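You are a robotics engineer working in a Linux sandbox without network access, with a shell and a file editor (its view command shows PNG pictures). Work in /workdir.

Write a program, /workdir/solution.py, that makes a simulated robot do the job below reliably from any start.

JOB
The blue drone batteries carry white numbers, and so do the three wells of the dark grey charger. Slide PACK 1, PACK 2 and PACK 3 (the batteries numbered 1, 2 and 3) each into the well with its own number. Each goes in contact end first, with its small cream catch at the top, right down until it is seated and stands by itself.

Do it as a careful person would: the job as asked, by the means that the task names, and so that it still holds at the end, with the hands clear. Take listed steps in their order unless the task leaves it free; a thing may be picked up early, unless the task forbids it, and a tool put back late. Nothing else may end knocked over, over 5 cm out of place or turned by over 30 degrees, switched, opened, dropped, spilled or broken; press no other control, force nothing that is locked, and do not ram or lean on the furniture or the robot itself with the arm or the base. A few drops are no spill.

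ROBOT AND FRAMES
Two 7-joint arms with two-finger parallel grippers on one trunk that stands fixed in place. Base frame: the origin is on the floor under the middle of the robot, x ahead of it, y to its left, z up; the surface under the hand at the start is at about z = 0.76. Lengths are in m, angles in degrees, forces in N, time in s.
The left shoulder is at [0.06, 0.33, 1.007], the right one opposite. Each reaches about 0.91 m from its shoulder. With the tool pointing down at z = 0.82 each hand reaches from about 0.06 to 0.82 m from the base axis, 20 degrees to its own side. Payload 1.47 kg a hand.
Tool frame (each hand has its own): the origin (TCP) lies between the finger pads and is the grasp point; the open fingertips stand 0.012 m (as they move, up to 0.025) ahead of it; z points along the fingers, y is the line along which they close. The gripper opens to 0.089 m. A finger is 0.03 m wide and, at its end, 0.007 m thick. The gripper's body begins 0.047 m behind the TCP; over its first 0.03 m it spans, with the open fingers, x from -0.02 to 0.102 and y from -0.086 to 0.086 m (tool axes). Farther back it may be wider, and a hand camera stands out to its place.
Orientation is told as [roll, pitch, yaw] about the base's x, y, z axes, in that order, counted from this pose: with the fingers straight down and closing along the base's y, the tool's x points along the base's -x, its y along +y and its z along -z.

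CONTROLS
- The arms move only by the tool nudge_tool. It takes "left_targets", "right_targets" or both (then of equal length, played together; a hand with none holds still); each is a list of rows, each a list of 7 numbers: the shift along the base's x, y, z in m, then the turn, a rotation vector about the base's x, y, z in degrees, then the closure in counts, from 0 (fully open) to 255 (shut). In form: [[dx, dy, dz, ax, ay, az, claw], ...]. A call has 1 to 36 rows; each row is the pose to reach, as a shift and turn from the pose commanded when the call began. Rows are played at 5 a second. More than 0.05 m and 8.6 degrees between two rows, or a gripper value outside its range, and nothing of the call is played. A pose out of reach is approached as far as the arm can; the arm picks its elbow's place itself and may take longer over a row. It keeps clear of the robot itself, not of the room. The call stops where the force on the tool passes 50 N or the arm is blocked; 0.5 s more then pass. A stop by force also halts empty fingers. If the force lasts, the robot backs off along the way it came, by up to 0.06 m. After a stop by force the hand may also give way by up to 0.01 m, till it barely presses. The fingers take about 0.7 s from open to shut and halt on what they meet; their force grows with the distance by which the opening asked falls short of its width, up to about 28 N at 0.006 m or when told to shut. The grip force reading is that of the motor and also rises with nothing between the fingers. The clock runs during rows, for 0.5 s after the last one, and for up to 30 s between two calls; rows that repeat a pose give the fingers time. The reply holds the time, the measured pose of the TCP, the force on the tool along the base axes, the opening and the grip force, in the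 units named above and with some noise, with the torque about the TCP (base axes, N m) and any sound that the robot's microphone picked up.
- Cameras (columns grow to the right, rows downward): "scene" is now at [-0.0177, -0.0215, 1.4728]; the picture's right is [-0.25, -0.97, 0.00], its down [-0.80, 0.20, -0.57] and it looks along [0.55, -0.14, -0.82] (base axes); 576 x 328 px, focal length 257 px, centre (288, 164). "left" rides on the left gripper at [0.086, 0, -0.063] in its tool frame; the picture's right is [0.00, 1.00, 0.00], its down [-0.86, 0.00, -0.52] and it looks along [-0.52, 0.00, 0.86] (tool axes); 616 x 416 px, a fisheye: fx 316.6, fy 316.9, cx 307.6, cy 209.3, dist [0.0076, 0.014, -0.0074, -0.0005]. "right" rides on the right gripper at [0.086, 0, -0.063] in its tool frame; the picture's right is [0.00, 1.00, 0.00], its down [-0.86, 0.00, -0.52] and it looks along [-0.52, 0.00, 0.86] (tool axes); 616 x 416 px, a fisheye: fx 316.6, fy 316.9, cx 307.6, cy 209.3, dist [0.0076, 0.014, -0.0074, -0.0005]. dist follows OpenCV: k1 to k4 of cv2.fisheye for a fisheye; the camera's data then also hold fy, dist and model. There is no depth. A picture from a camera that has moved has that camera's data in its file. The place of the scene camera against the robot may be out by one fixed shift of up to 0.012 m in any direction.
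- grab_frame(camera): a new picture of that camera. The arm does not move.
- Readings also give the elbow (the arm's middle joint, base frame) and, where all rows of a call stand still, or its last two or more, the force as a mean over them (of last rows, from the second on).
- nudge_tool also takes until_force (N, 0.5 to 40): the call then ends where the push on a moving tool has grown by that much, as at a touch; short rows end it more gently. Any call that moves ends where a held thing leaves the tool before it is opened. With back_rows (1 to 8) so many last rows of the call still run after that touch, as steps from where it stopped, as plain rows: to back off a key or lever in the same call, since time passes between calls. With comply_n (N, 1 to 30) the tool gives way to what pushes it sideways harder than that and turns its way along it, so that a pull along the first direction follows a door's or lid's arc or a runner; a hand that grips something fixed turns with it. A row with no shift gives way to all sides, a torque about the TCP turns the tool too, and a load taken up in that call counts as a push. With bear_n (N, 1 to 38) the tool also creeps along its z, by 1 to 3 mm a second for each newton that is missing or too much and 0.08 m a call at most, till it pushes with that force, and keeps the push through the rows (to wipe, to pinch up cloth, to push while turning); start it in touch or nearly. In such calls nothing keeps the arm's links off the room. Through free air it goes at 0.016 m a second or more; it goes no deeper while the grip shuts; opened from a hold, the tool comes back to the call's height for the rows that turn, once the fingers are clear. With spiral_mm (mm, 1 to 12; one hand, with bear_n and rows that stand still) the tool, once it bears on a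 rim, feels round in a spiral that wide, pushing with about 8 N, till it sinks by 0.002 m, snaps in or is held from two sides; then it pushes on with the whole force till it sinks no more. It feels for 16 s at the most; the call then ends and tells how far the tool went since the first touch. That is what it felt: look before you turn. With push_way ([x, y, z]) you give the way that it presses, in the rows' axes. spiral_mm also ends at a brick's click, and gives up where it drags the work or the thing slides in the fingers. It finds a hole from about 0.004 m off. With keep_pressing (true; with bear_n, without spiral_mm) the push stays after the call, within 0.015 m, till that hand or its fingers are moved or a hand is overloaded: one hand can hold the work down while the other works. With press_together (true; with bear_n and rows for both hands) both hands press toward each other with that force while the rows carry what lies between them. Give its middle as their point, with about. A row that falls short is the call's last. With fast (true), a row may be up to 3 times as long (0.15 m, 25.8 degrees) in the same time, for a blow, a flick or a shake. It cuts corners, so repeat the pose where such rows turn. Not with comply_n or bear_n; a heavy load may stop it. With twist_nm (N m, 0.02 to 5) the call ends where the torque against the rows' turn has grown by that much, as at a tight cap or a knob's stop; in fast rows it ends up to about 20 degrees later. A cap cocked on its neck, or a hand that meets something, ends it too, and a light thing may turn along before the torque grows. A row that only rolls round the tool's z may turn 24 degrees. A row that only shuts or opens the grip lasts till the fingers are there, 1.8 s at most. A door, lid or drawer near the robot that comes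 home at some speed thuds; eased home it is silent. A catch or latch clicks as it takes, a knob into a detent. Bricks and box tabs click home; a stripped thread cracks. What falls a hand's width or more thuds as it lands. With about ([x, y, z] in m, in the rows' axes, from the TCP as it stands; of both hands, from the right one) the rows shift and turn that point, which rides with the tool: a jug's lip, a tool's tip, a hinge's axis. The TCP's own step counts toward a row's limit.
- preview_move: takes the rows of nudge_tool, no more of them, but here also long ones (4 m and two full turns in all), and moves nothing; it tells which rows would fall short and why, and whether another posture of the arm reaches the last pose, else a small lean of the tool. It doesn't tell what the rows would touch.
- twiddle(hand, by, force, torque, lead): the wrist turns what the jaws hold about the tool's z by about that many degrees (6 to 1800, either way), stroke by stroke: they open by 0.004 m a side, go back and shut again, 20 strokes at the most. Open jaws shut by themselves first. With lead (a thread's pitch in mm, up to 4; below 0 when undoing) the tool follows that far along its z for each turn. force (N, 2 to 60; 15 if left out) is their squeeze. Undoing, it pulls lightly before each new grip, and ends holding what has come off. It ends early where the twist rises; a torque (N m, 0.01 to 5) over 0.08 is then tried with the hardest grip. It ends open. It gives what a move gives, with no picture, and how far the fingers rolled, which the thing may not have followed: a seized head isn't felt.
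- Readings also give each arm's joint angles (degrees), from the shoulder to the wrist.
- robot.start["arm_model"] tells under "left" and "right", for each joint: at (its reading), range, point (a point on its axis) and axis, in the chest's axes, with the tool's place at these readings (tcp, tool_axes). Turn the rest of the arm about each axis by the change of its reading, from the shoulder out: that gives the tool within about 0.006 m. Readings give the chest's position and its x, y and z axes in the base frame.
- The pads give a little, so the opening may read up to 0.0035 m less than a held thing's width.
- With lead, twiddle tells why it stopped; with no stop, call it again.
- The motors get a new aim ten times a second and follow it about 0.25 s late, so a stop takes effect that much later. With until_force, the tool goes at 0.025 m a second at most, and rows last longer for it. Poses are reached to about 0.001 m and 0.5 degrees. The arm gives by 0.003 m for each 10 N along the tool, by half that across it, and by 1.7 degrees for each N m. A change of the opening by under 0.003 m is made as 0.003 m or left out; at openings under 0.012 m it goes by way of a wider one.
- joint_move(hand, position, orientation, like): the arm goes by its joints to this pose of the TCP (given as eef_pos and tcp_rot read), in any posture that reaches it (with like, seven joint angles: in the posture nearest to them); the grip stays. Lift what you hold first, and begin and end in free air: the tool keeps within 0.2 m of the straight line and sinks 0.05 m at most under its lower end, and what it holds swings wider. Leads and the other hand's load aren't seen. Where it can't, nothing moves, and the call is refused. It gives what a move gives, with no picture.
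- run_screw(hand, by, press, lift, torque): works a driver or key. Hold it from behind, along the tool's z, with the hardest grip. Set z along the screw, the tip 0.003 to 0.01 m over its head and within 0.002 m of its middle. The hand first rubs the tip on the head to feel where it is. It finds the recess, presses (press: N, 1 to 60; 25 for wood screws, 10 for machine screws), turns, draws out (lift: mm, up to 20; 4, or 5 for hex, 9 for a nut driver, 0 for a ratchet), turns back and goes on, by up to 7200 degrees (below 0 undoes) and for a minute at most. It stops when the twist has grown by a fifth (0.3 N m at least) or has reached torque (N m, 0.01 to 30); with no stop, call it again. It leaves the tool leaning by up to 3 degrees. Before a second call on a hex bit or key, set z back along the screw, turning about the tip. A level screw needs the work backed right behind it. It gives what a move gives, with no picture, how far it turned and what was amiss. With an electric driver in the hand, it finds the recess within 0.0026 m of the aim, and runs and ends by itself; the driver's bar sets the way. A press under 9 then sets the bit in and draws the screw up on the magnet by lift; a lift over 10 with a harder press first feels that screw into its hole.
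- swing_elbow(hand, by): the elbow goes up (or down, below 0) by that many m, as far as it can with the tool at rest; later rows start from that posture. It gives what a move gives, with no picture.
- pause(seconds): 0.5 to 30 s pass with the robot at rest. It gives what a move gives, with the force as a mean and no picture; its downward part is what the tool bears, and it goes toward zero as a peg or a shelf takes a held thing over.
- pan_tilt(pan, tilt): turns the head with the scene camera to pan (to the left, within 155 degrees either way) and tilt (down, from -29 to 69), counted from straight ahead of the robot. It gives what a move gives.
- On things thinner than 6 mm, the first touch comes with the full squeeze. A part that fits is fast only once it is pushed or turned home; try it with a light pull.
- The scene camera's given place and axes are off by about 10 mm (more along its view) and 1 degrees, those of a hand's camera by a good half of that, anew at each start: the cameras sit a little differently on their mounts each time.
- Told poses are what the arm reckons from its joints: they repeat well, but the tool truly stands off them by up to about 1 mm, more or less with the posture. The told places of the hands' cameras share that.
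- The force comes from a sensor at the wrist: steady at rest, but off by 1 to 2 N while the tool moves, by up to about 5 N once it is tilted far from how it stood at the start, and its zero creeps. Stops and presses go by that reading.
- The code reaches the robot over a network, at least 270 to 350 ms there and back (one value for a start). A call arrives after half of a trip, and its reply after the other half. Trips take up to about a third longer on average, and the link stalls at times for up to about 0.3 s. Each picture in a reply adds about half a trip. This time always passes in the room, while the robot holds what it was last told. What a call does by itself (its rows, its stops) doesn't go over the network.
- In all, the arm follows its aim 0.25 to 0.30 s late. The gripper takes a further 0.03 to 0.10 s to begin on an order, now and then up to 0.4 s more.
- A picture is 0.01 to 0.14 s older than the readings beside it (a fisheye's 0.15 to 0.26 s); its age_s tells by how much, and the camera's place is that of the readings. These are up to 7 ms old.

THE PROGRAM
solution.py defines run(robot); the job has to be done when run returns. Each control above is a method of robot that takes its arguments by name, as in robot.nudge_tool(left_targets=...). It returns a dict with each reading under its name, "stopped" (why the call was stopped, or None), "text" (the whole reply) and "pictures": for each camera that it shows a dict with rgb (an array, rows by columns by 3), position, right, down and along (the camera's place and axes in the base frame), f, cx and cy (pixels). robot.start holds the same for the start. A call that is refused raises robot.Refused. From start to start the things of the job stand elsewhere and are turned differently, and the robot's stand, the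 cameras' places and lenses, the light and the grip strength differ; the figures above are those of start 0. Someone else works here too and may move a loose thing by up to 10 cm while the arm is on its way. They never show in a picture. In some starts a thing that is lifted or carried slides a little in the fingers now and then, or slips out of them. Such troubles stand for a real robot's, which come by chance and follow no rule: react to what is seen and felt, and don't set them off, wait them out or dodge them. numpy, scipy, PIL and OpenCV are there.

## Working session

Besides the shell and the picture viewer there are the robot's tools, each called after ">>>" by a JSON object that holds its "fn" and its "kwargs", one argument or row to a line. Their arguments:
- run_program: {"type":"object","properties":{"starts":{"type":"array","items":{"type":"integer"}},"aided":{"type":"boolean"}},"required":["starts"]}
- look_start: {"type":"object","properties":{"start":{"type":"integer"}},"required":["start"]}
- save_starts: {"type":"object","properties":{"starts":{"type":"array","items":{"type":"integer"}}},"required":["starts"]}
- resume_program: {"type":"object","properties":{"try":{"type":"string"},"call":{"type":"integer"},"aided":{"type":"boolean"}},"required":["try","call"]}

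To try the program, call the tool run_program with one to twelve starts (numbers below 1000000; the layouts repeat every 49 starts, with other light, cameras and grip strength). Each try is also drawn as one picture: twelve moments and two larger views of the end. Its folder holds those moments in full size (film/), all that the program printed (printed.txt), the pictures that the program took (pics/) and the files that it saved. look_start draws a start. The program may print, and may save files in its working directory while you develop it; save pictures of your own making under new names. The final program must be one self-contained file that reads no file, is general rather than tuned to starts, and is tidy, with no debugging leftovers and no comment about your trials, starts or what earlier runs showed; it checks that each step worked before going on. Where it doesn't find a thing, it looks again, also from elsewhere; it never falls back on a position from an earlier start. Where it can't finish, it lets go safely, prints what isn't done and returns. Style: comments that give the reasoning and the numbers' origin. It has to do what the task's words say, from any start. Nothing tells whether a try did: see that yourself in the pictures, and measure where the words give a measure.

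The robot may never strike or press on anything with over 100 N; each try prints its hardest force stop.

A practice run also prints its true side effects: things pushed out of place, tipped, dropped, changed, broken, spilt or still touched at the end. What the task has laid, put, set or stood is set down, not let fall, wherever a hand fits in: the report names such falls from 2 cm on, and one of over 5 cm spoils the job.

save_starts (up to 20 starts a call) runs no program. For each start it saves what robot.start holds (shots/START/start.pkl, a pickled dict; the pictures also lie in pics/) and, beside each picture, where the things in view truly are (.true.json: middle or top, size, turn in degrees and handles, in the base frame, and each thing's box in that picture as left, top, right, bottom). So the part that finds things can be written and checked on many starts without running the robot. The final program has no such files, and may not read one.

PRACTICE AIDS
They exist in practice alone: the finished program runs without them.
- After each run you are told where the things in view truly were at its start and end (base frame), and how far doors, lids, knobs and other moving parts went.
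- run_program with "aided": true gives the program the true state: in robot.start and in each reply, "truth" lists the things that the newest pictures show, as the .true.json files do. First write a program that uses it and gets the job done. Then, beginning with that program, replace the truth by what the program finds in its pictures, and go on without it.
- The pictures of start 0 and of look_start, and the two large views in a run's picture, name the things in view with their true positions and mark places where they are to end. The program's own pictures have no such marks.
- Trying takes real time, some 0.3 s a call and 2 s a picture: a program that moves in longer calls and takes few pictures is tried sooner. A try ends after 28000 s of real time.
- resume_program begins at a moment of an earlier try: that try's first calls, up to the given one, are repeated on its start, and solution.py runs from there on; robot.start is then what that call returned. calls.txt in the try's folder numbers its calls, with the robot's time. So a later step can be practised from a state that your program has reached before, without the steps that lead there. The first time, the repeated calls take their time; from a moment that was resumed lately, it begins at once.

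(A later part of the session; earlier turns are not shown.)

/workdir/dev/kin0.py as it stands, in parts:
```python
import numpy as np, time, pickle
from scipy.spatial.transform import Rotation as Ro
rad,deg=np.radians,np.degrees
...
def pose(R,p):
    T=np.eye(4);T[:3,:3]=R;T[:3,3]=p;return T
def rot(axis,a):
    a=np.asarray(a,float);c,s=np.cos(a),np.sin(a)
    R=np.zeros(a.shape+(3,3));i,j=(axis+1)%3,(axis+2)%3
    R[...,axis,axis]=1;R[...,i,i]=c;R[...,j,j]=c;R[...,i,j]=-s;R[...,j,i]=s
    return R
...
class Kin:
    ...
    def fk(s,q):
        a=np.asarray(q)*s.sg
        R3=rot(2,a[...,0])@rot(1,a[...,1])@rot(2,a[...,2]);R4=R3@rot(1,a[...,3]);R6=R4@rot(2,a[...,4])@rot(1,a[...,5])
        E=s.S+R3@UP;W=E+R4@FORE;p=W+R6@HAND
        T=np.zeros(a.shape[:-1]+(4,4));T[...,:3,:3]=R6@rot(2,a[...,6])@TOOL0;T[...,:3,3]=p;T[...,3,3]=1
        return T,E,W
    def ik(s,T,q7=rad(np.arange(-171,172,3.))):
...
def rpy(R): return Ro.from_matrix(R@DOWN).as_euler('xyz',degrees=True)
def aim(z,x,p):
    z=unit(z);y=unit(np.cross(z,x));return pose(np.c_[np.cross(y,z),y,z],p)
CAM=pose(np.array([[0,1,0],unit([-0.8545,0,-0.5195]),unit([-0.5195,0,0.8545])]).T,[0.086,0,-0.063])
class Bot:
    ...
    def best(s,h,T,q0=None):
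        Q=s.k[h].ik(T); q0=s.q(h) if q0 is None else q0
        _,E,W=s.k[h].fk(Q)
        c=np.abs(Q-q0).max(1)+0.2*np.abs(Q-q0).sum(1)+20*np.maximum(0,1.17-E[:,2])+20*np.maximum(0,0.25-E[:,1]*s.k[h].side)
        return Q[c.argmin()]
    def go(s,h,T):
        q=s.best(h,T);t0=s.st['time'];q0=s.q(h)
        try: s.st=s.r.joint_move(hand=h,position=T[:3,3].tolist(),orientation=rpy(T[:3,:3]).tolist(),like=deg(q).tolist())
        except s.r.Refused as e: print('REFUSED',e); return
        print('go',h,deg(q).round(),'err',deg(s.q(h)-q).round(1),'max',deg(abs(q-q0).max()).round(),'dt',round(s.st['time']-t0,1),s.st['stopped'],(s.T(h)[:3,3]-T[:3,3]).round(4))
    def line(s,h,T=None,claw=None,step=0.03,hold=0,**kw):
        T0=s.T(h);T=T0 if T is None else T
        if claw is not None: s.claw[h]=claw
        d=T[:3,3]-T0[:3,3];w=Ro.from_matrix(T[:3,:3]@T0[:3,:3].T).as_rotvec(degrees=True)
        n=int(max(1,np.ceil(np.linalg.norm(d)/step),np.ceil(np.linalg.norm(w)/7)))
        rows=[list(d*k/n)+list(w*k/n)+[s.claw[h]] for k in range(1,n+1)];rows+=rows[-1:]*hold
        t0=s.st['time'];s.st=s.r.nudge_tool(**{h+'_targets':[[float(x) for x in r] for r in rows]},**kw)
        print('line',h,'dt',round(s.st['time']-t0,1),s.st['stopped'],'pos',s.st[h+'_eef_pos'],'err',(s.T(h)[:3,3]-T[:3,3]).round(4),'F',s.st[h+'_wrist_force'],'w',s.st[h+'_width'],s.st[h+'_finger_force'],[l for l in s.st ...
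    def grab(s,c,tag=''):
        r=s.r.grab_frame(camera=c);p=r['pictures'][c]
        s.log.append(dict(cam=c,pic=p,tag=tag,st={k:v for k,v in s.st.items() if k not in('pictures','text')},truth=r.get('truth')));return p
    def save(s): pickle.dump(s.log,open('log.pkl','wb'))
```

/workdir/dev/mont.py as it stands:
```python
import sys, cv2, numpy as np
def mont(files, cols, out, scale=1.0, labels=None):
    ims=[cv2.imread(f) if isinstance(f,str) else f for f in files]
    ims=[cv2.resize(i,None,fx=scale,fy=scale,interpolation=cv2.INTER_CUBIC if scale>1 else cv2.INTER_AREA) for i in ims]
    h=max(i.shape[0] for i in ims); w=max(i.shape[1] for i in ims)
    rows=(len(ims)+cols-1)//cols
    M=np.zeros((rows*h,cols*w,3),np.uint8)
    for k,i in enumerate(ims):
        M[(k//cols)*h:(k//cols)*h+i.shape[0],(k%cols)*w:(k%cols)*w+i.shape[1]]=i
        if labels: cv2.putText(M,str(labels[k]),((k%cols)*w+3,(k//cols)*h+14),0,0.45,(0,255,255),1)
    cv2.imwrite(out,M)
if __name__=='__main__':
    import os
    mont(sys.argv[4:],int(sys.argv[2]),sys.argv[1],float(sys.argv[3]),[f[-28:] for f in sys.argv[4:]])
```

View /workdir/v/a.png

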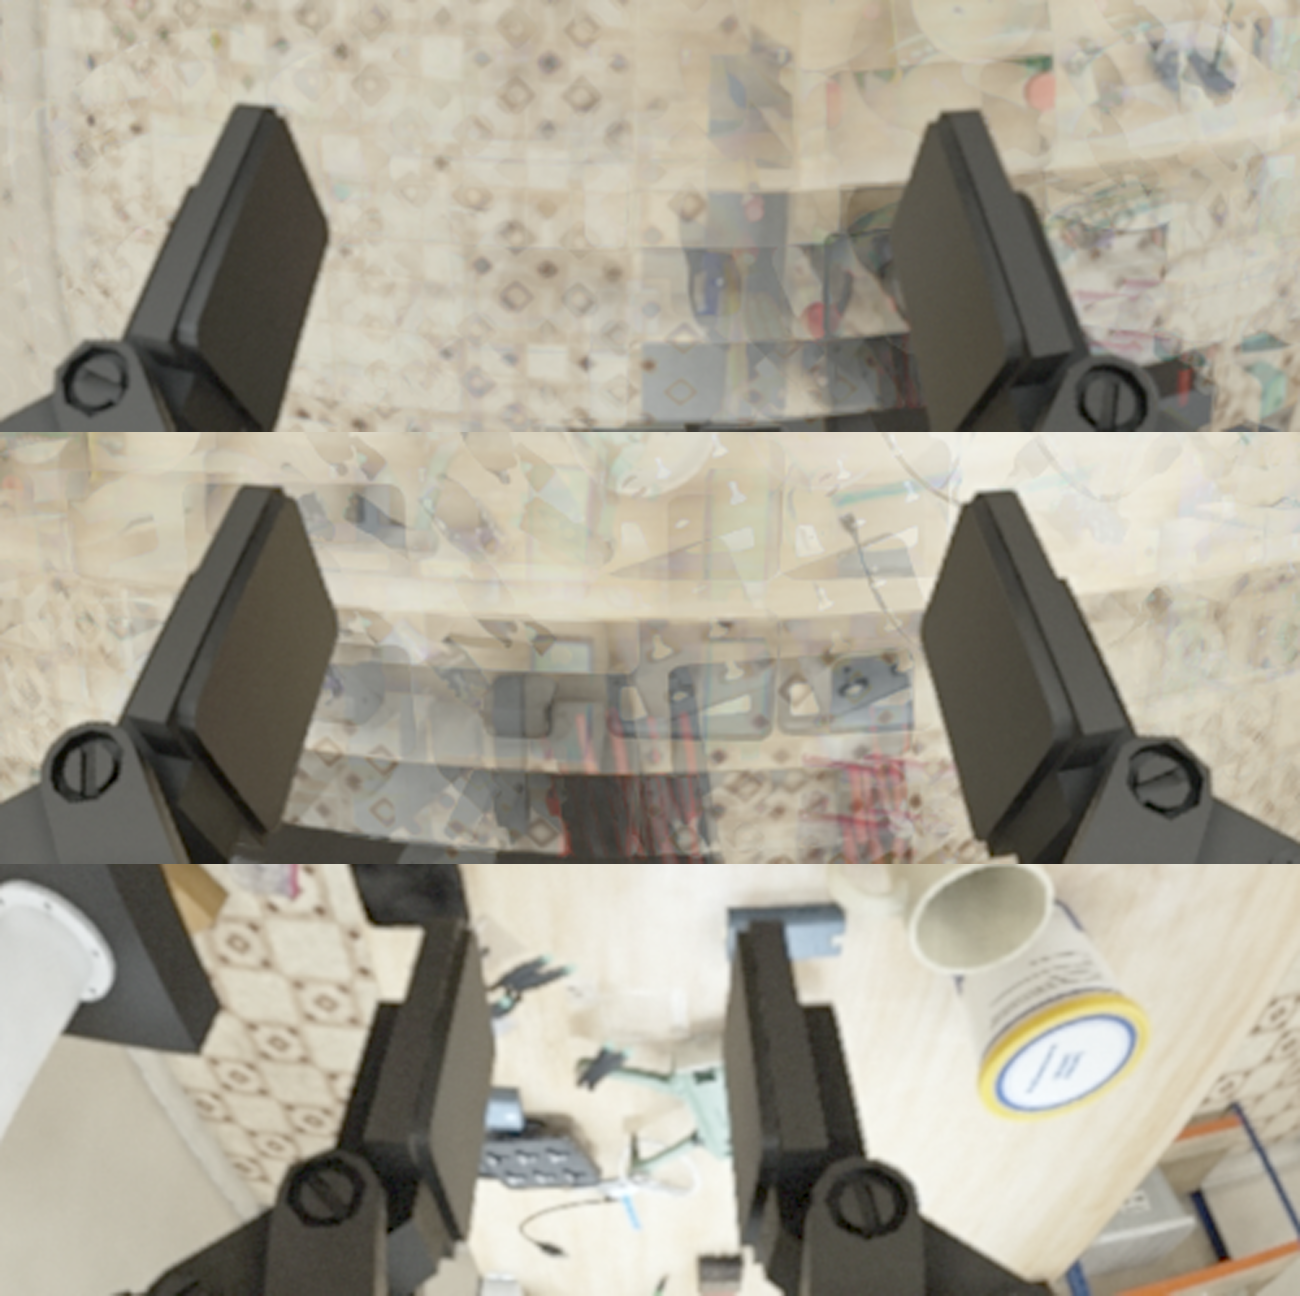

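```bash
cd /workdir; python3 - <<'E'
s=open('dev/kin0.py').read()
s=s.replace("""np.maximum(0,0.25-E[:,1]*s.k[h].side)
        return Q[c.argmin()]""","""np.maximum(0,0.25-E[:,1]*s.k[h].side)+3*np.maximum(0,abs(Q[:,4])-1.7)
        s.cost=c.min() if len(Q) else 99
        return Q[c.argmin()] if len(Q) else None
    def pick(s,h,Ts,q0=None):
        cs=[]
        for T in Ts: s.best(h,T,q0);cs.append(s.cost)
        return Ts[int(np.argmin(cs))]""")
open('dev/kin0.py','w').write(s)
E
cat > dev/ex3.py <<'E'
def grasp(a,flip,u,w):
    z=np.array([-np.cos(rad(a)),0,-np.sin(rad(a))]);y=np.array([0,flip,0.])
    return pose(np.c_[np.cross(y,z),y,z],[u,0,w])
def back(T,d): return T@pose(np.eye(3),[0,0,-d])
def up(T,d): return pose(np.eye(3),[0,0,d])@T
def claw(w): return int(round(np.interp(w,[0,0.0188,0.037,0.0508,0.068,0.0888],[255,200,150,110,60,0])))
inv=np.linalg.inv
def run(robot):
    b=Bot(robot)
    b.line('left',up(b.T('left'),0.06))
    b.go('left',aim([0,0,-1],[1,0,0],[0.55,0.0,1.08]))
    def view(c,al):
        return b.pick('right',[aim(al,[np.cos(t),0,np.sin(t)],c)@inv(CAM) for t in rad(np.arange(0,360,30))])
    b.go('right',view([0.55,-0.30,1.18],[0,1,-0.2]));b.grab('right','side')
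    b.go('left',aim([0,0,-1],[0,1,0],[0.55,0.0,1.08]));b.grab('right','front')
    b.go('right',view([0.55,-0.2,1.11],[0,1,-0.1]))
    for c in (0,110,150):
        if c: b.line('left',claw=c)
        b.grab('right','front%d'%c)
    b.go('left',aim([0,0,-1],[1,0,0],[0.55,0.0,1.08]));b.grab('right','side150')
    b.go('right',aim([0,0.5,-1],[1,0,0],[0.55,-0.3,1.08]))
    B=pose(rot(2,rad(135)),[0.696,0.089,0.7695])
    G1=grasp(90,1,-0.012,0.016)
    if G1[0,0]>0: G1=grasp(90,-1,-0.012,0.016)
    b.line('left',claw=claw(0.055))
    b.go('left',up(B@G1,0.15));b.grab('left','pre')
    b.line('left',up(B@G1,0.04));b.grab('left','pre')
    b.line('left',B@G1,until_force=8);b.grab('left','at')
    b.line('left',claw=255);b.grab('left','held')
    G1=inv(B)@b.T('left')
    b.line('left',up(B@G1,0.2));b.grab('left','held')
    H=aim([0,0.6,0.8],[0,-0.8,0.6],[0.66,-0.05,0.97])
    G2s=[grasp(0,f,0.035,0) for f in (1,-1)]
    G2=[g for g in G2s if g[2,0]<0][0]
    b.go('left',H@G1);b.grab('left','ho');H=b.T('left')@inv(G1)
    b.line('right',claw=claw(0.06))
    b.go('right',back(H@G2,0.08));b.grab('right','ho')
    b.line('right',back(H@G2,0.035));b.grab('right','ho')
    b.line('right',H@G2,until_force=8);b.grab('right','ho');b.grab('scene','ho')
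    b.line('right',claw=255);print(b.st['text'])
    G2=inv(H)@b.T('right')
    b.line('left',claw=claw(0.06));b.line('left',back(b.T('left'),0.08));b.grab('right','held2');b.grab('left','held2')
    b.go('left',aim([0,0,-1],[1,0,0],[0.55,0.4,1.1]))
    Ws=[aim([s,0,0],[0,0,1],[0.54,0.122,0.807]) for s in (1,-1)]
    W=[w for w in Ws if (w@G2)[0,0]>0][0];print(W)
    b.go('right',up(W@G2,0.15));b.grab('right','ins')
    b.line('right',up(W@G2,0.05));b.grab('right','ins')
    b.line('right',up(W@G2,0.032));b.grab('right','ins')
    b.line('right',up(W@G2,-0.005),until_force=5,step=0.004);b.grab('right','ins')
    b.line('right',up(b.T('right'),-0.01),until_force=10,step=0.002);b.grab('right','ins')
    b.save()
E
cat dev/kin0.py dev/ex3.py > solution.py; cat > dev/fake0.py <<'E'
import sys,pickle,numpy as np
sys.path.insert(0,'/workdir')
import solution as S
class R:
    class Refused(Exception): pass
    def __init__(s,n): s.start=pickle.load(open(f'/workdir/shots/{n}/start.pkl','rb'));s.st=dict(s.start)
    def set(s,h,q):
        T,E,W=S.Kin(h).fk(q);s.st=dict(s.st);s.st[h+'_joint angles']=np.degrees(q);s.st[h+'_eef_pos']=T[:3,3].round(4);s.st[h+'_tcp_rot']=S.rpy(T[:3,:3]);return s.st
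    def joint_move(s,hand,position,orientation,like):
        q0=np.radians(s.st[hand+'_joint angles']);q=np.radians(like);T,E,W=S.Kin(hand).fk(np.linspace(q0,q,20));print('   minz',T[:,2,3].min().round(3),E[-1].round(2),W[-1].round(2));return s.set(hand,q)
    def nudge_tool(s,**k):
        for h in('left','right'):
            if h+'_targets' in k:
                r=np.array(k[h+'_targets'][-1]);q0=np.radians(s.st[h+'_joint angles']);T=S.Kin(h).fk(q0)[0];T=S.pose(S.Ro.from_rotvec(r[3:6],degrees=True).as_matrix()@T[:3,:3],T[:3,3]+r[:3])
                Q=S.Kin(h).ik(T);s.set(h,Q[np.linalg.norm(Q-q0,axis=1).argmin()])
        return s.st
    def grab_frame(s,camera): return {'pictures':{camera:None}}
S.run(R(0))
E
cd /tmp && python3 /workdir/dev/fake0.py | grep -E "^go|minz|Err|line [0-9]" | cut -c1-70
```

```text
   minz 1.08 [0.22 0.25 1.25] [0.49 0.05 1.33]
go left [20. 26. 21. 65. -9. 90. 39.] err [0. 0. 0. 0. 0. 0. 0.] max 1
   minz 1.081 [ 0.16 -0.55  1.18] [ 0.49 -0.46  1.08]
go right [ 103.  -52. -102.  115.   62.   75. -123.] err [ 0.  0. -0. 
   minz 1.08 [0.22 0.25 1.25] [0.49 0.05 1.33]
go left [ 20.  26.  21.  65.  -9.  90. 129.] err [0. 0. 0. 0. 0. 0. 0.
   minz 1.06 [ 0.23 -0.51  1.17] [ 0.5  -0.35  1.01]
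go right [ 123.  -53. -114.  117.   75.   75. -141.] err [0. 0. 0. 0. 
   minz 1.08 [0.22 0.25 1.25] [0.49 0.05 1.33]
go left [20. 26. 21. 65. -9. 90. 39.] err [0. 0. 0. 0. 0. 0. 0.] max 9
   minz 1.046 [ 0.13 -0.36  1.3 ] [ 0.47 -0.4   1.31]
go right [ 115.   -6. -120.   98.   21.   82.   -9.] err [ 0. -0.  0. 
   minz 0.935 [0.32 0.25 1.14] [0.64 0.12 1.18]
go left [ 13.  55.  21.  42. -17.  85. -18.] err [0. 0. 0. 0. 0. 0. 0.Traceback (most recent call last):
  File "/workdir/dev/fake0.py", line 18, in <module>
    S.run(R(0))
    ~~~~~^^^^^^
  File "/workdir/solution.py", line 107, in run
    b.line('left',up(B@G1,0.2));b.grab('left','held')
    ~~~~~~^^^^^^^^^^^^^^^^^^^^^
  File "/workdir/solution.py", line 71, in line
    t0=s.st['time'];s.st=s.r.nudge_tool(**{h+'_targets':[[float(x) for x in r] for r in rows]},**kw)
                         ~~~~~~~~~~~~~~^^^^^^^^^^^^^^^^^^^^^^^^^^^^^^^^^^^^^^^^^^^^^^^^^^^^^^^^^^^^^
  File "/workdir/dev/fake0.py", line 15, in nudge_tool
    Q=S.Kin(h).ik(T);s.set(h,Q[np.linalg.norm(Q-q0,axis=1).argmin()])
                               ~~~~~~~~~~~~~~~~~~~~~~~~~~~~~~~~~~^^
ValueError: attempt to get argmin of an empty sequence
```

```bash
cd /workdir; sed -i "s/up(B@G1,0.2))/up(B@G1,0.14))/; s/\[0.66,-0.05,0.97\]/[0.70,0.0,0.95]/" dev/ex3.py; cat dev/kin0.py dev/ex3.py > solution.py; cd /tmp && python3 /workdir/dev/fake0.py | grep -E "^go|minz|Err|line [0-9]" | cut -c1-70 | tail -10
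```

```text
   minz 0.935 [0.32 0.25 1.14] [0.64 0.12 1.18]
go left [ 13.  55.  21.  42. -17.  85. -18.] err [0. 0. 0. 0. 0. 0. 0.
   minz 0.925 [0.29 0.27 1.19] [0.62 0.17 1.15]
go left [12. 43.  6. 66. 35. 64. 93.] err [0. 0. 0. 0. 0. 0. 0.] max 1
   minz 1.019 [ 0.28 -0.37  1.2 ] [ 0.62 -0.29  1.17]
go right [ 163.  -41. -144.   73.   33.   66.   87.] err [0. 0. 0. 0. 
   minz 1.02 [0.13 0.34 1.3 ] [0.47 0.39 1.35]
go left [  8.   4. -17.  91.   1.  86.  -9.] err [0. 0. 0. 0. 0. 0. 0.
   minz 0.971 [ 0.21 -0.13  1.18] [0.48 0.08 1.24]
go right [ 61.  46. -36.  51.  25.  88.  33.] err [0. 0. 0. 0. 0. 0. 0
```

>>> {"fn": "run_program", "kwargs": {
  "starts": [0],
  "aided": true
}}

```text
start 0: the program crashed; ended at 37 s after 29 calls; force stops 0; side effects: battery is still touched; picture: runs/007_start0/film.png
truly, at the start (base frame, m): drone battery middle [0.696, 0.089, 0.769], turned 135.0 degrees; right charger well top [0.54, 0.122, 0.77], turned 90.0 degrees; drone battery middle [0.424, -0.456, 0.769], turned 178.0 degrees; middle charger well top [0.54, 0.07, 0.77], turned 90.0 degrees; drone battery middle [0.646, -0.264, 0.769], turned 2.0 degrees; left charger well top [0.54, 0.018, 0.77], turned 90.0 degrees; spray bottle trigger middle [0.446, 0.184, 0.985], turned to -0.0 degrees (shut 0.0, open 20.0); spray bottle middle [0.44, 0.22, 0.895], turned 100.0 degrees; battery charger plug middle [0.427, 0.06, 0.818], turned 90.0 degrees; battery charger cord middle [0.471, 0.106, 0.766]; pencil middle [0.477, 0.314, 0.849], turned 151.0 degrees; battery charger middle [0.568, 0.07, 0.779], turned 90.0 degrees; STORE button middle [0.597, 0.13, 0.784], slid to -0.0 (shut 0.0, open 0.002); CHARGE button middle [0.597, 0.092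, 0.784], slid to -0.0 (shut 0.0, open 0.002); pen middle [0.425, 0.316, 0.835], turned 28.0 degrees; marker pen middle [0.447, 0.313, 0.831], turned -163.0 degrees
truly, at the end (base frame, m): drone battery middle [0.695, 0.089, 0.909], turned 135.0 degrees; right charger well top [0.54, 0.122, 0.77], turned 90.0 degrees; drone battery middle [0.424, -0.456, 0.769], turned 178.0 degrees; middle charger well top [0.54, 0.07, 0.77], turned 90.0 degrees; drone battery middle [0.646, -0.264, 0.769], turned 2.0 degrees; left charger well top [0.54, 0.018, 0.77], turned 90.0 degrees; battery catch middle [0.672, 0.112, 0.918], slid to -0.0 (shut 0.0, open 0.002); CHARGE button middle [0.597, 0.092, 0.784], slid to -0.0 (shut 0.0, open 0.002); STORE button middle [0.597, 0.13, 0.784], slid to -0.0 (shut 0.0, open 0.002); battery catch middle [0.823, 0.092, 0.778], slid to -0.0 (shut 0.0, open 0.002); drone battery middle [0.82, 0.06, 0.769], turned 84.0 degrees; battery charger middle [0.568, 0.07, 0.779], turned 90.0 degrees; TEST button middle [0.767, -0.055, 0.782], slid to -0.0 (shut 0.0, open 0.002); battery tester middle [0.73, -0.066, 0.779], turned 82.0 degrees; kitchen scale middle [0.755, 0.28, 0.769], turned 90.0 degrees; screw dish middle [0.59, -0.1, 0.775], turned 90.0 degrees
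truly, parts that move: spray bottle trigger turns from 0 (shut) to 20 (open) degrees: -0 at the start, -0 to -0 on the way, -0 at the end; STORE button slides from 0 (shut) to 2 (open) mm: -0 at the start, -0 to -0 on the way, -0 at the end; CHARGE button slides from 0 (shut) to 2 (open) mm: -0 at the start, -0 to -0 on the way, -0 at the end; plain right-hand rear propeller turns from 0 (shut) to 360 (open) degrees: 0 at the start, 0 to 0 on the way, 0 at the end; plain right-hand rear propeller turns from 0 (shut) to 360 (open) degrees: 0 at the start, 0 to 0 on the way, 0 at the end; dotted left-hand rear propeller turns from 0 (shut) to 360 (open) degrees: -0 at the start, -0 to -0 on the way, -0 at the end; rear right drone motor turns from 0 (shut) to 360 (open) degrees: 0 at the start, 0 to 0 on the way, 0 at the end; dotted left-hand rear propeller turns from 0 (shut) to 360 (open) degrees: -0 at the start, -0 to -0 on the way, -0 at the end
0.2 -0.3  0.2  0.1] max 89.0 dt 3.2 None [ 0.0001 -0.0001 -0.0002]
go right [ 63.  18. -84.  96.  43.  94. -24.] err [-1.3 -3.   3.6  0.2 -2.8 -1.8  1.8] max 115.0 dt 3.9 None [-0.0003  0.      0.0003]
line left dt 1.3 None pos [0.55, -0.0002, 1.08] err [0. 0. 0.] F [0.3, 0.0, 0.0] w 0.0548 0.0 ["left joints allow a turn about the tool's z of: [230.0, -140.0]"]
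go left [ 13.  55.  21.  42. -17.  85. -18.] err [-0.5  0.4  1.3 -0.5 -0.8  0.4  0.1] max 57.0 dt 2.1 None [-0.0001  0.0003  0.0001]
line left dt 2.1 None pos [0.7046, 0.0808, 0.8261] err [0.0001 0.0003 0.0006] F [0.0, 0.4, 0.0] w 0.0548 0.0 ["left joints allow a turn about the tool's z of: [170.0, -210.0]"]
line left dt 2.9 None pos [0.7045, 0.0803, 0.7849] err [ 0.     -0.0002 -0.0006] F [0.3, 0.2, 0.1] w 0.0548 0.0 ["left joints allow a turn about the tool's z of: [170.0, -210.0]"]
line left dt 1.7 None pos [0.7045, 0.0803, 0.785] err [0.     0.     0.0001] F [0.3, 0.3, 0.5] w 0.0353 27.9 ["left joints allow a turn about the tool's z of: [170.0, -210.0]"]
line left dt 2.5 None pos [0.7039, 0.0799, 0.9251] err [-0.0006 -0.0004  0.0001] F [0.0, 0.4, -0.5] w 0.0353 27.9 ["left joints allow a turn about the tool's z of: [160.0, -200.0]"]
REFUSED it found no way there; nothing moved
line right dt 2.6 None pos [0.55, -0.3, 1.0801] err [0. 0. 0.] F [-0.6, -0.8, -0.8] w 0.0601 0.1 ["right joints allow a turn about the tool's z of: [210.0, -160.0]"]
solution.py:113: UserWarning: Gimbal lock detected. Setting third angle to zero since it is not possible to uniquely determine all angles.
  b.go('right',back(H@G2,0.08));b.grab('right','ho')
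AttributeError: 'NoneType' object has no attribute 'degrees'

The above exception was the direct cause of the following exception:

Traceback (most recent call last):
  File "solution.py", line 113, in run
    b.go('right',back(H@G2,0.08));b.grab('right','ho')
    ~~~~^^^^^^^^^^^^^^^^^^^^^^^^^
  File "solution.py", line 62, in go
    try: s.st=s.r.joint_move(hand=h,position=T[:3,3].tolist(),orientation=rpy(T[:3,:3]).tolist(),like=deg(q).tolist())
                                                                                                      ~~~^^^
TypeError: loop of ufunc does not support argument 0 of type NoneType which has no callable degrees method
```

```bash
cd /workdir; cut -c1-150 runs/007_start0/printed.txt | head -9; tail -12 runs/007_start0/calls.txt | tr '\n' ';'; ls runs/007_start0/pics | grep png | tr '\n' ' '; python3 dev/mont.py v/a.png 3 1 $(ls runs/007_start0/pics/*right.png | tail -n +2 | head -6) $(ls runs/007_start0/pics/*left.png | tail -n +3 | head -3)
```

```text
line left dt 1.3 None pos [0.4869, 0.1146, 1.0866] err [ 0.      0.     -0.0005] F [0.2, 0.3, -0.2] w 0.0888 0.0 ["left joints allow a turn about the 
go left [20. 26. 21. 65. -9. 90. 39.] err [ 0.6  0.  -0.8 -0.2  0.4  0.1 -0.3] max 192.0 dt 4.8 None [ 0.0002 -0.0001  0.0003]
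REFUSED it found no way there; nothing moved
go left [ 20.  26.  21.  65.  -9.  90. 129.] err [ 1.6 -0.4 -2.4  0.3  1.1 -0.4 -0.7] max 90.0 dt 3.5 None [ 0.0004 -0.0003 -0.0002]
REFUSED it found no way there; nothing moved
line left dt 2.7 None pos [0.5504, -0.0004, 1.0799] err [ 0.     -0.0001  0.0001] F [0.2, 0.1, -0.2] w 0.0508 0.0 ["left joints allow a turn about the
line left dt 1.8 None pos [0.5504, -0.0004, 1.0799] err [0. 0. 0.] F [0.2, 0.2, -0.1] w 0.037 0.1 ["left joints allow a turn about the tool's z of: [3
go left [20. 26. 21. 65. -9. 90. 39.] err [-0.5  0.2  0.8 -0.2 -0.3  0.2  0.1] max 89.0 dt 3.2 None [ 0.0001 -0.0001 -0.0002]
go right [ 63.  18. -84.  96.  43.  94. -24.] err [-1.3 -3.   3.6  0.2 -2.8 -1.8  1.8] max 115.0 dt 3.9 None [-0.0003  0.      0.0003]
15 24.6 s joint_move;16 24.9 s grab_frame;17 26.7 s nudge_tool;18 27.0 s grab_frame;19 29.6 s nudge_tool;20 29.9 s grab_frame;21 31.3 s nudge_tool;22 31.6 s grab_frame;23 33.8 s nudge_tool;24 34.1 s grab_frame;25 34.8 s grab_frame;26 36.4 s nudge_tool;000_left.png 000_right.png 000_scene.png 005_right.png 007_right.png 009_right.png 012_right.png 014_right.png 016_right.png 022_left.png 024_left.png 027_left.png 029_left.png 031_left.png 033_left.png 
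```

View /workdir/v/a.png

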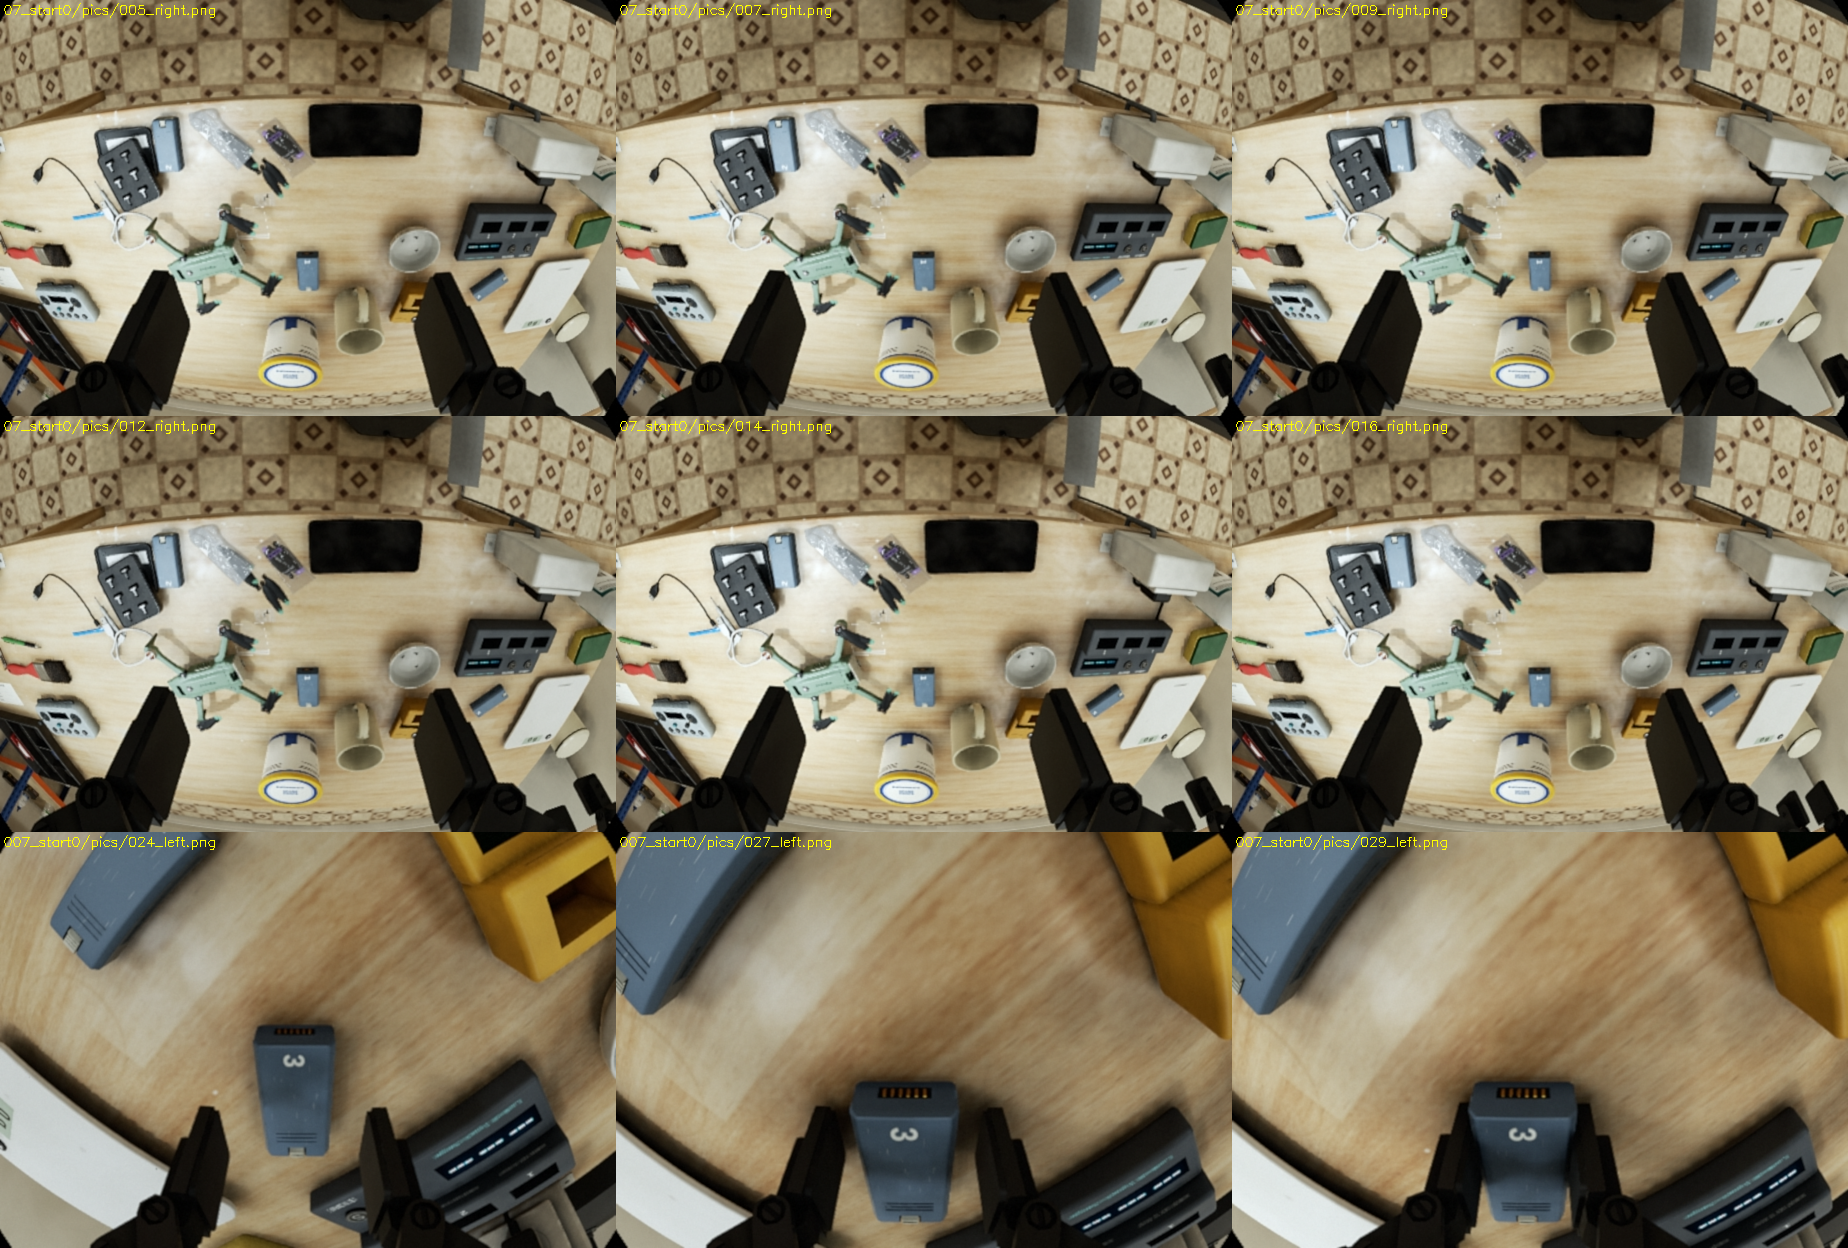

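```bash
cd /workdir; python3 - <<'E'
s=open('dev/kin0.py').read()
s=s.replace("""    def go(s,h,T):
        q=s.best(h,T);t0=s.st['time'];q0=s.q(h)
        try: s.st=s.r.joint_move(hand=h,position=T[:3,3].tolist(),orientation=rpy(T[:3,:3]).tolist(),like=deg(q).tolist())
        except s.r.Refused as e: print('REFUSED',e); return
""","""    def go(s,h,T,q=None,depth=0):
        q=s.best(h,T) if q is None else q;t0=s.st['time'];q0=s.q(h)
        try: s.st=s.r.joint_move(hand=h,position=T[:3,3].tolist(),orientation=rpy(T[:3,:3]).tolist(),like=deg(q).tolist())
        except s.r.Refused as e:
            print('REFUSED',depth,deg(q0).round(),deg(q).round(),T[:3,3].round(3),T[:3,2].round(2),e)
            if depth>=3:
                s.line(h,T);print('   ->',deg(s.q(h)).round());return
            m=(q0+q)/2;s.go(h,s.k[h].fk(m)[0],m,depth+1);s.go(h,T,q,depth+1);return
""").replace("if not l.startswith(('left_','right_','chest','head','time'))","if not l.startswith(('left_','right_','chest','head','time')) and 'allow a turn' not in l").replace("import numpy as np, time, pickle","import numpy as np, time, pickle, warnings\nwarnings.simplefilter('ignore')")
open('dev/kin0.py','w').write(s)
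s=open('dev/ex3.py').read()
i=s.index("    b.line('left',up(b.T('left'),0.06))");j=s.index("    H=aim(")
s=s[:i]+"""    b.claw['left']=255
    B=pose(rot(2,rad(135)),[0.6954,0.0886,0.9095]);G1=inv(B)@b.T('left')
"""+s[j:]
open('dev/ex4.py','w').write(s)
E
cat dev/kin0.py dev/ex4.py > solution.py
```

```text
(no output)
```

>>> {"fn": "resume_program", "kwargs": {
  "try": "runs/007_start0",
  "call": 23,
  "aided": true
}}

```text
start 0: the program ran to its end; ended at 70 s after 28 calls; force stops 0; side effects: battery is still touched; picture: runs/008_start0/film.png
truly, at the start (base frame, m): drone battery middle [0.696, 0.089, 0.769], turned 135.0 degrees; right charger well top [0.54, 0.122, 0.77], turned 90.0 degrees; drone battery middle [0.424, -0.456, 0.769], turned 178.0 degrees; middle charger well top [0.54, 0.07, 0.77], turned 90.0 degrees; drone battery middle [0.646, -0.264, 0.769], turned 2.0 degrees; left charger well top [0.54, 0.018, 0.77], turned 90.0 degrees; spray bottle trigger middle [0.446, 0.184, 0.985], turned to -0.0 degrees (shut 0.0, open 20.0); spray bottle middle [0.44, 0.22, 0.895], turned 100.0 degrees; battery charger plug middle [0.427, 0.06, 0.818], turned 90.0 degrees; battery charger cord middle [0.471, 0.106, 0.766]; pencil middle [0.477, 0.314, 0.849], turned 151.0 degrees; battery charger middle [0.568, 0.07, 0.779], turned 90.0 degrees; STORE button middle [0.597, 0.13, 0.784], slid to -0.0 (shut 0.0, open 0.002); CHARGE button middle [0.597, 0.092, 0.784], slid to -0.0 (shut 0.0, open 0.002); pen middle [0.425, 0.316, 0.835], turned 28.0 degrees; marker pen middle [0.447, 0.313, 0.831], turned -163.0 degrees
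truly, at the end (base frame, m): drone battery middle [0.541, 0.122, 0.807], turned 49.0 degrees; right charger well top [0.54, 0.122, 0.77], turned 90.0 degrees; drone battery middle [0.424, -0.456, 0.769], turned 178.0 degrees; middle charger well top [0.54, 0.07, 0.77], turned 90.0 degrees; drone battery middle [0.646, -0.264, 0.769], turned 2.0 degrees; left charger well top [0.54, 0.018, 0.77], turned 90.0 degrees; battery catch middle [0.532, 0.122, 0.839], slid to -0.0 (shut 0.0, open 0.002); STORE button middle [0.597, 0.13, 0.784], slid to -0.0 (shut 0.0, open 0.002); CHARGE button middle [0.597, 0.092, 0.784], slid to -0.0 (shut 0.0, open 0.002); battery charger middle [0.568, 0.07, 0.779], turned 90.0 degrees; battery charger cord middle [0.471, 0.106, 0.766]; battery charger plug middle [0.427, 0.06, 0.818], turned 90.0 degrees; spray bottle middle [0.44, 0.22, 0.895], turned 100.0 degrees; spray bottle trigger middle [0.446, 0.184, 0.985], turned to -0.0 degrees (shut 0.0, open 20.0); sponge middle [0.565, 0.3, 0.776]; pencil middle [0.477, 0.314, 0.849], turned 151.0 degrees
truly, parts that move: spray bottle trigger turns from 0 (shut) to 20 (open) degrees: -0 at the start, -0 to -0 on the way, -0 at the end; STORE button slides from 0 (shut) to 2 (open) mm: -0 at the start, -0 to -0 on the way, -0 at the end; CHARGE button slides from 0 (shut) to 2 (open) mm: -0 at the start, -0 to -0 on the way, -0 at the end; plain right-hand rear propeller turns from 0 (shut) to 360 (open) degrees: 0 at the start, 0 to 0 on the way, 0 at the end; plain right-hand rear propeller turns from 0 (shut) to 360 (open) degrees: 0 at the start, 0 to 0 on the way, 0 at the end; dotted left-hand rear propeller turns from 0 (shut) to 360 (open) degrees: -0 at the start, -0 to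 -0 on the way, -0 at the end; rear right drone motor turns from 0 (shut) to 360 (open) degrees: 0 at the start, 0 to 0 on the way, 0 at the end; dotted left-hand rear propeller turns from 0 (shut) to 360 (open) degrees: -0 at the start, -0 to -0 on the way, -0 at the end
ft_wrist_force: [-0.5, 2.9, -1.8]
left_mean force: [-0.05, 1.82, -1.98]
left_torque: [-0.26, 0.04, -0.07]
left_width: 0.0353
left_finger_force: 28.1
left_joint angles: [12.1, 42.7, 6.6, 66.4, 34.2, 63.9, 93.1]
left_elbow: [0.29, 0.2739, 1.187]
right_eef_pos: [0.7, -0.0283, 0.9718]
right_tcp_rot: [-0.1, -53.3, 90.1]
right_wrist_force: [0.4, -3.4, -1.6]
right_mean force: [-0.16, -2.47, -1.58]
right_torque: [0.34, -0.05, -0.08]
right_width: 0.0353
right_finger_force: 27.6
right_joint angles: [21.0, 41.9, -15.7, 71.4, 67.7, 73.3, 74.9]
right_elbow: [0.283, -0.26, 1.1911]
right joints allow a turn about the tool's z of: [100.0, -250.0]
chest position: [0.0, 0.0, 1.0071]
chest axes: [[1.0, 0.0, 0.0], [0.0, 1.0, 0.0], [0.0, 0.0, 1.0]]
head pan, tilt: [-14.3, 55.4]
line left dt 1.5 None pos [0.6999, 0.0183, 0.9544] err [-0.0002 -0.001   0.0001] F [0.8, 0.9, -1.1] w 0.0604 0.0 []
line left dt 1.5 None pos [0.6997, 0.0663, 1.0192] err [-0.      0.0003  0.0006] F [0.4, 0.7, -1.1] w 0.0604 0.0 []
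go left [  8.   4. -17.  91.   1.  86.  -9.] err [-4.9 -0.4  5.1  0.4 -0.4 -0.4  0.3] max 103.0 dt 4.2 None [-0.0005  0.     -0.0001]
[[ 0.     0.    -1.     0.54 ]
 [ 0.     1.     0.     0.122]
 [ 1.    -0.     0.     0.807]
 [ 0.     0.     0.     1.   ]]
go right [ 35.  43.  16.  52. -11.  86.  48.] err [-0.1  0.3  0.6 -0.4 -0.6  0.4  0.2] max 79.0 dt 2.6 None [-0.0002  0.0003 -0.0007]
line right dt 2.0 None pos [0.5401, 0.121, 0.8944] err [ 0.0002 -0.0008  0.0016] F [0.1, -0.1, -0.3] w 0.0353 27.8 []
line right dt 1.7 None pos [0.5403, 0.1222, 0.8733] err [ 0.0004  0.0004 -0.0015] F [0.2, 0.4, -0.7] w 0.0353 27.9 []
line right dt 3.3 stopped in row 9 (right hand): the force on the tool changed by as much as was asked; the commanded pose now lies on the row's line, as far along as the tool got pos [0.5401, 0.1221, 0.8434] err [0.0002 0.0003 0.0056] F [-0.1, -0.2, 0.6] w 0.0353 27.9 ["stopped in row 9 (right hand): the force on the tool changed by as much as was asked; the commanded pose now lies on the row's line, as far along as the tool got"]
line right dt 2.7 stopped in row 6 (right hand): the force on the tool changed by as much as was asked; the commanded pose now lies on the row's line, as far along as the tool got pos [0.54, 0.1223, 0.8434] err [-0.0001  0.0002  0.01  ] F [0.0, 0.1, 0.6] w 0.0353 27.8 ["stopped in row 6 (right hand): the force on the tool changed by as much as was asked; the commanded pose now lies on the row's line, as far along as the tool got"]
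```

```bash
cd /workdir; cut -c1-190 runs/008_start0/printed.txt | head -14; python3 - <<'E'
import sys; sys.path.insert(0,'/workdir/dev')
from vis0 import *
from mont import *
L=pickle.load(open('/workdir/runs/008_start0/log.pkl','rb'))
bgr=lambda l:l['pic']['rgb'][...,::-1].copy()
mont([bgr(l) for l in L],3,'v/a.png',1,[l['cam']+l['tag'] for l in L])
E
```

```text
REFUSED 0 [ 13.  54.  20.  45. -16.  83. -18.] [12. 43.  6. 66. 35. 64. 93.] [0.7   0.019 0.954] [ 0.  -0.6 -0.8] it found no way there; nothing moved
go left [13. 48. 13. 56.  9. 73. 38.] err [-0.1 -0.1  0.3  0.2 -0.3 -0.2  0.1] max 55.0 dt 2.7 None [-0.0002  0.0001  0.    ]
go left [12. 43.  6. 66. 35. 64. 93.] err [-0.2 -0.   0.5  0.  -0.7 -0.2  0.2] max 55.0 dt 2.1 None [0.0003 0.0004 0.0004]
line right dt 2.0 None pos [0.5501, -0.2999, 1.0799] err [-0.0001 -0.0001  0.    ] F [-0.5, -0.8, -0.8] w 0.0601 0.1 []
go right [ 18.  38. -21.  70.  68.  82.  75.] err [-1.6 -0.2  2.7 -0.1 -1.6 -0.8  0.2] max 98.0 dt 2.9 None [ 0.0003  0.0002 -0.0003]
line right dt 1.7 None pos [0.7002, -0.0562, 0.9919] err [ 0.0001 -0.0004 -0.0002] F [-0.6, -1.8, -1.5] w 0.0601 0.0 []
line right dt 2.7 None pos [0.6997, -0.0278, 0.9716] err [-0.0005 -0.0001  0.0004] F [-0.6, -1.7, -1.6] w 0.0601 0.0 []
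line right dt 2.9 None pos [0.7, -0.0283, 0.9718] err [ 0.0003 -0.0005  0.0002] F [0.4, -3.4, -1.6] w 0.0353 27.6 []
time: 50.2
left_eef_pos: [0.7001, 0.0193, 0.9543]
left_tcp_rot: [0.2, -36.6, -90.1]
left_wrist_force: [-0.5, 2.9, -1.8]
left_mean force: [-0.05, 1.82, -1.98]
left_torque: [-0.26, 0.04, -0.07]
```

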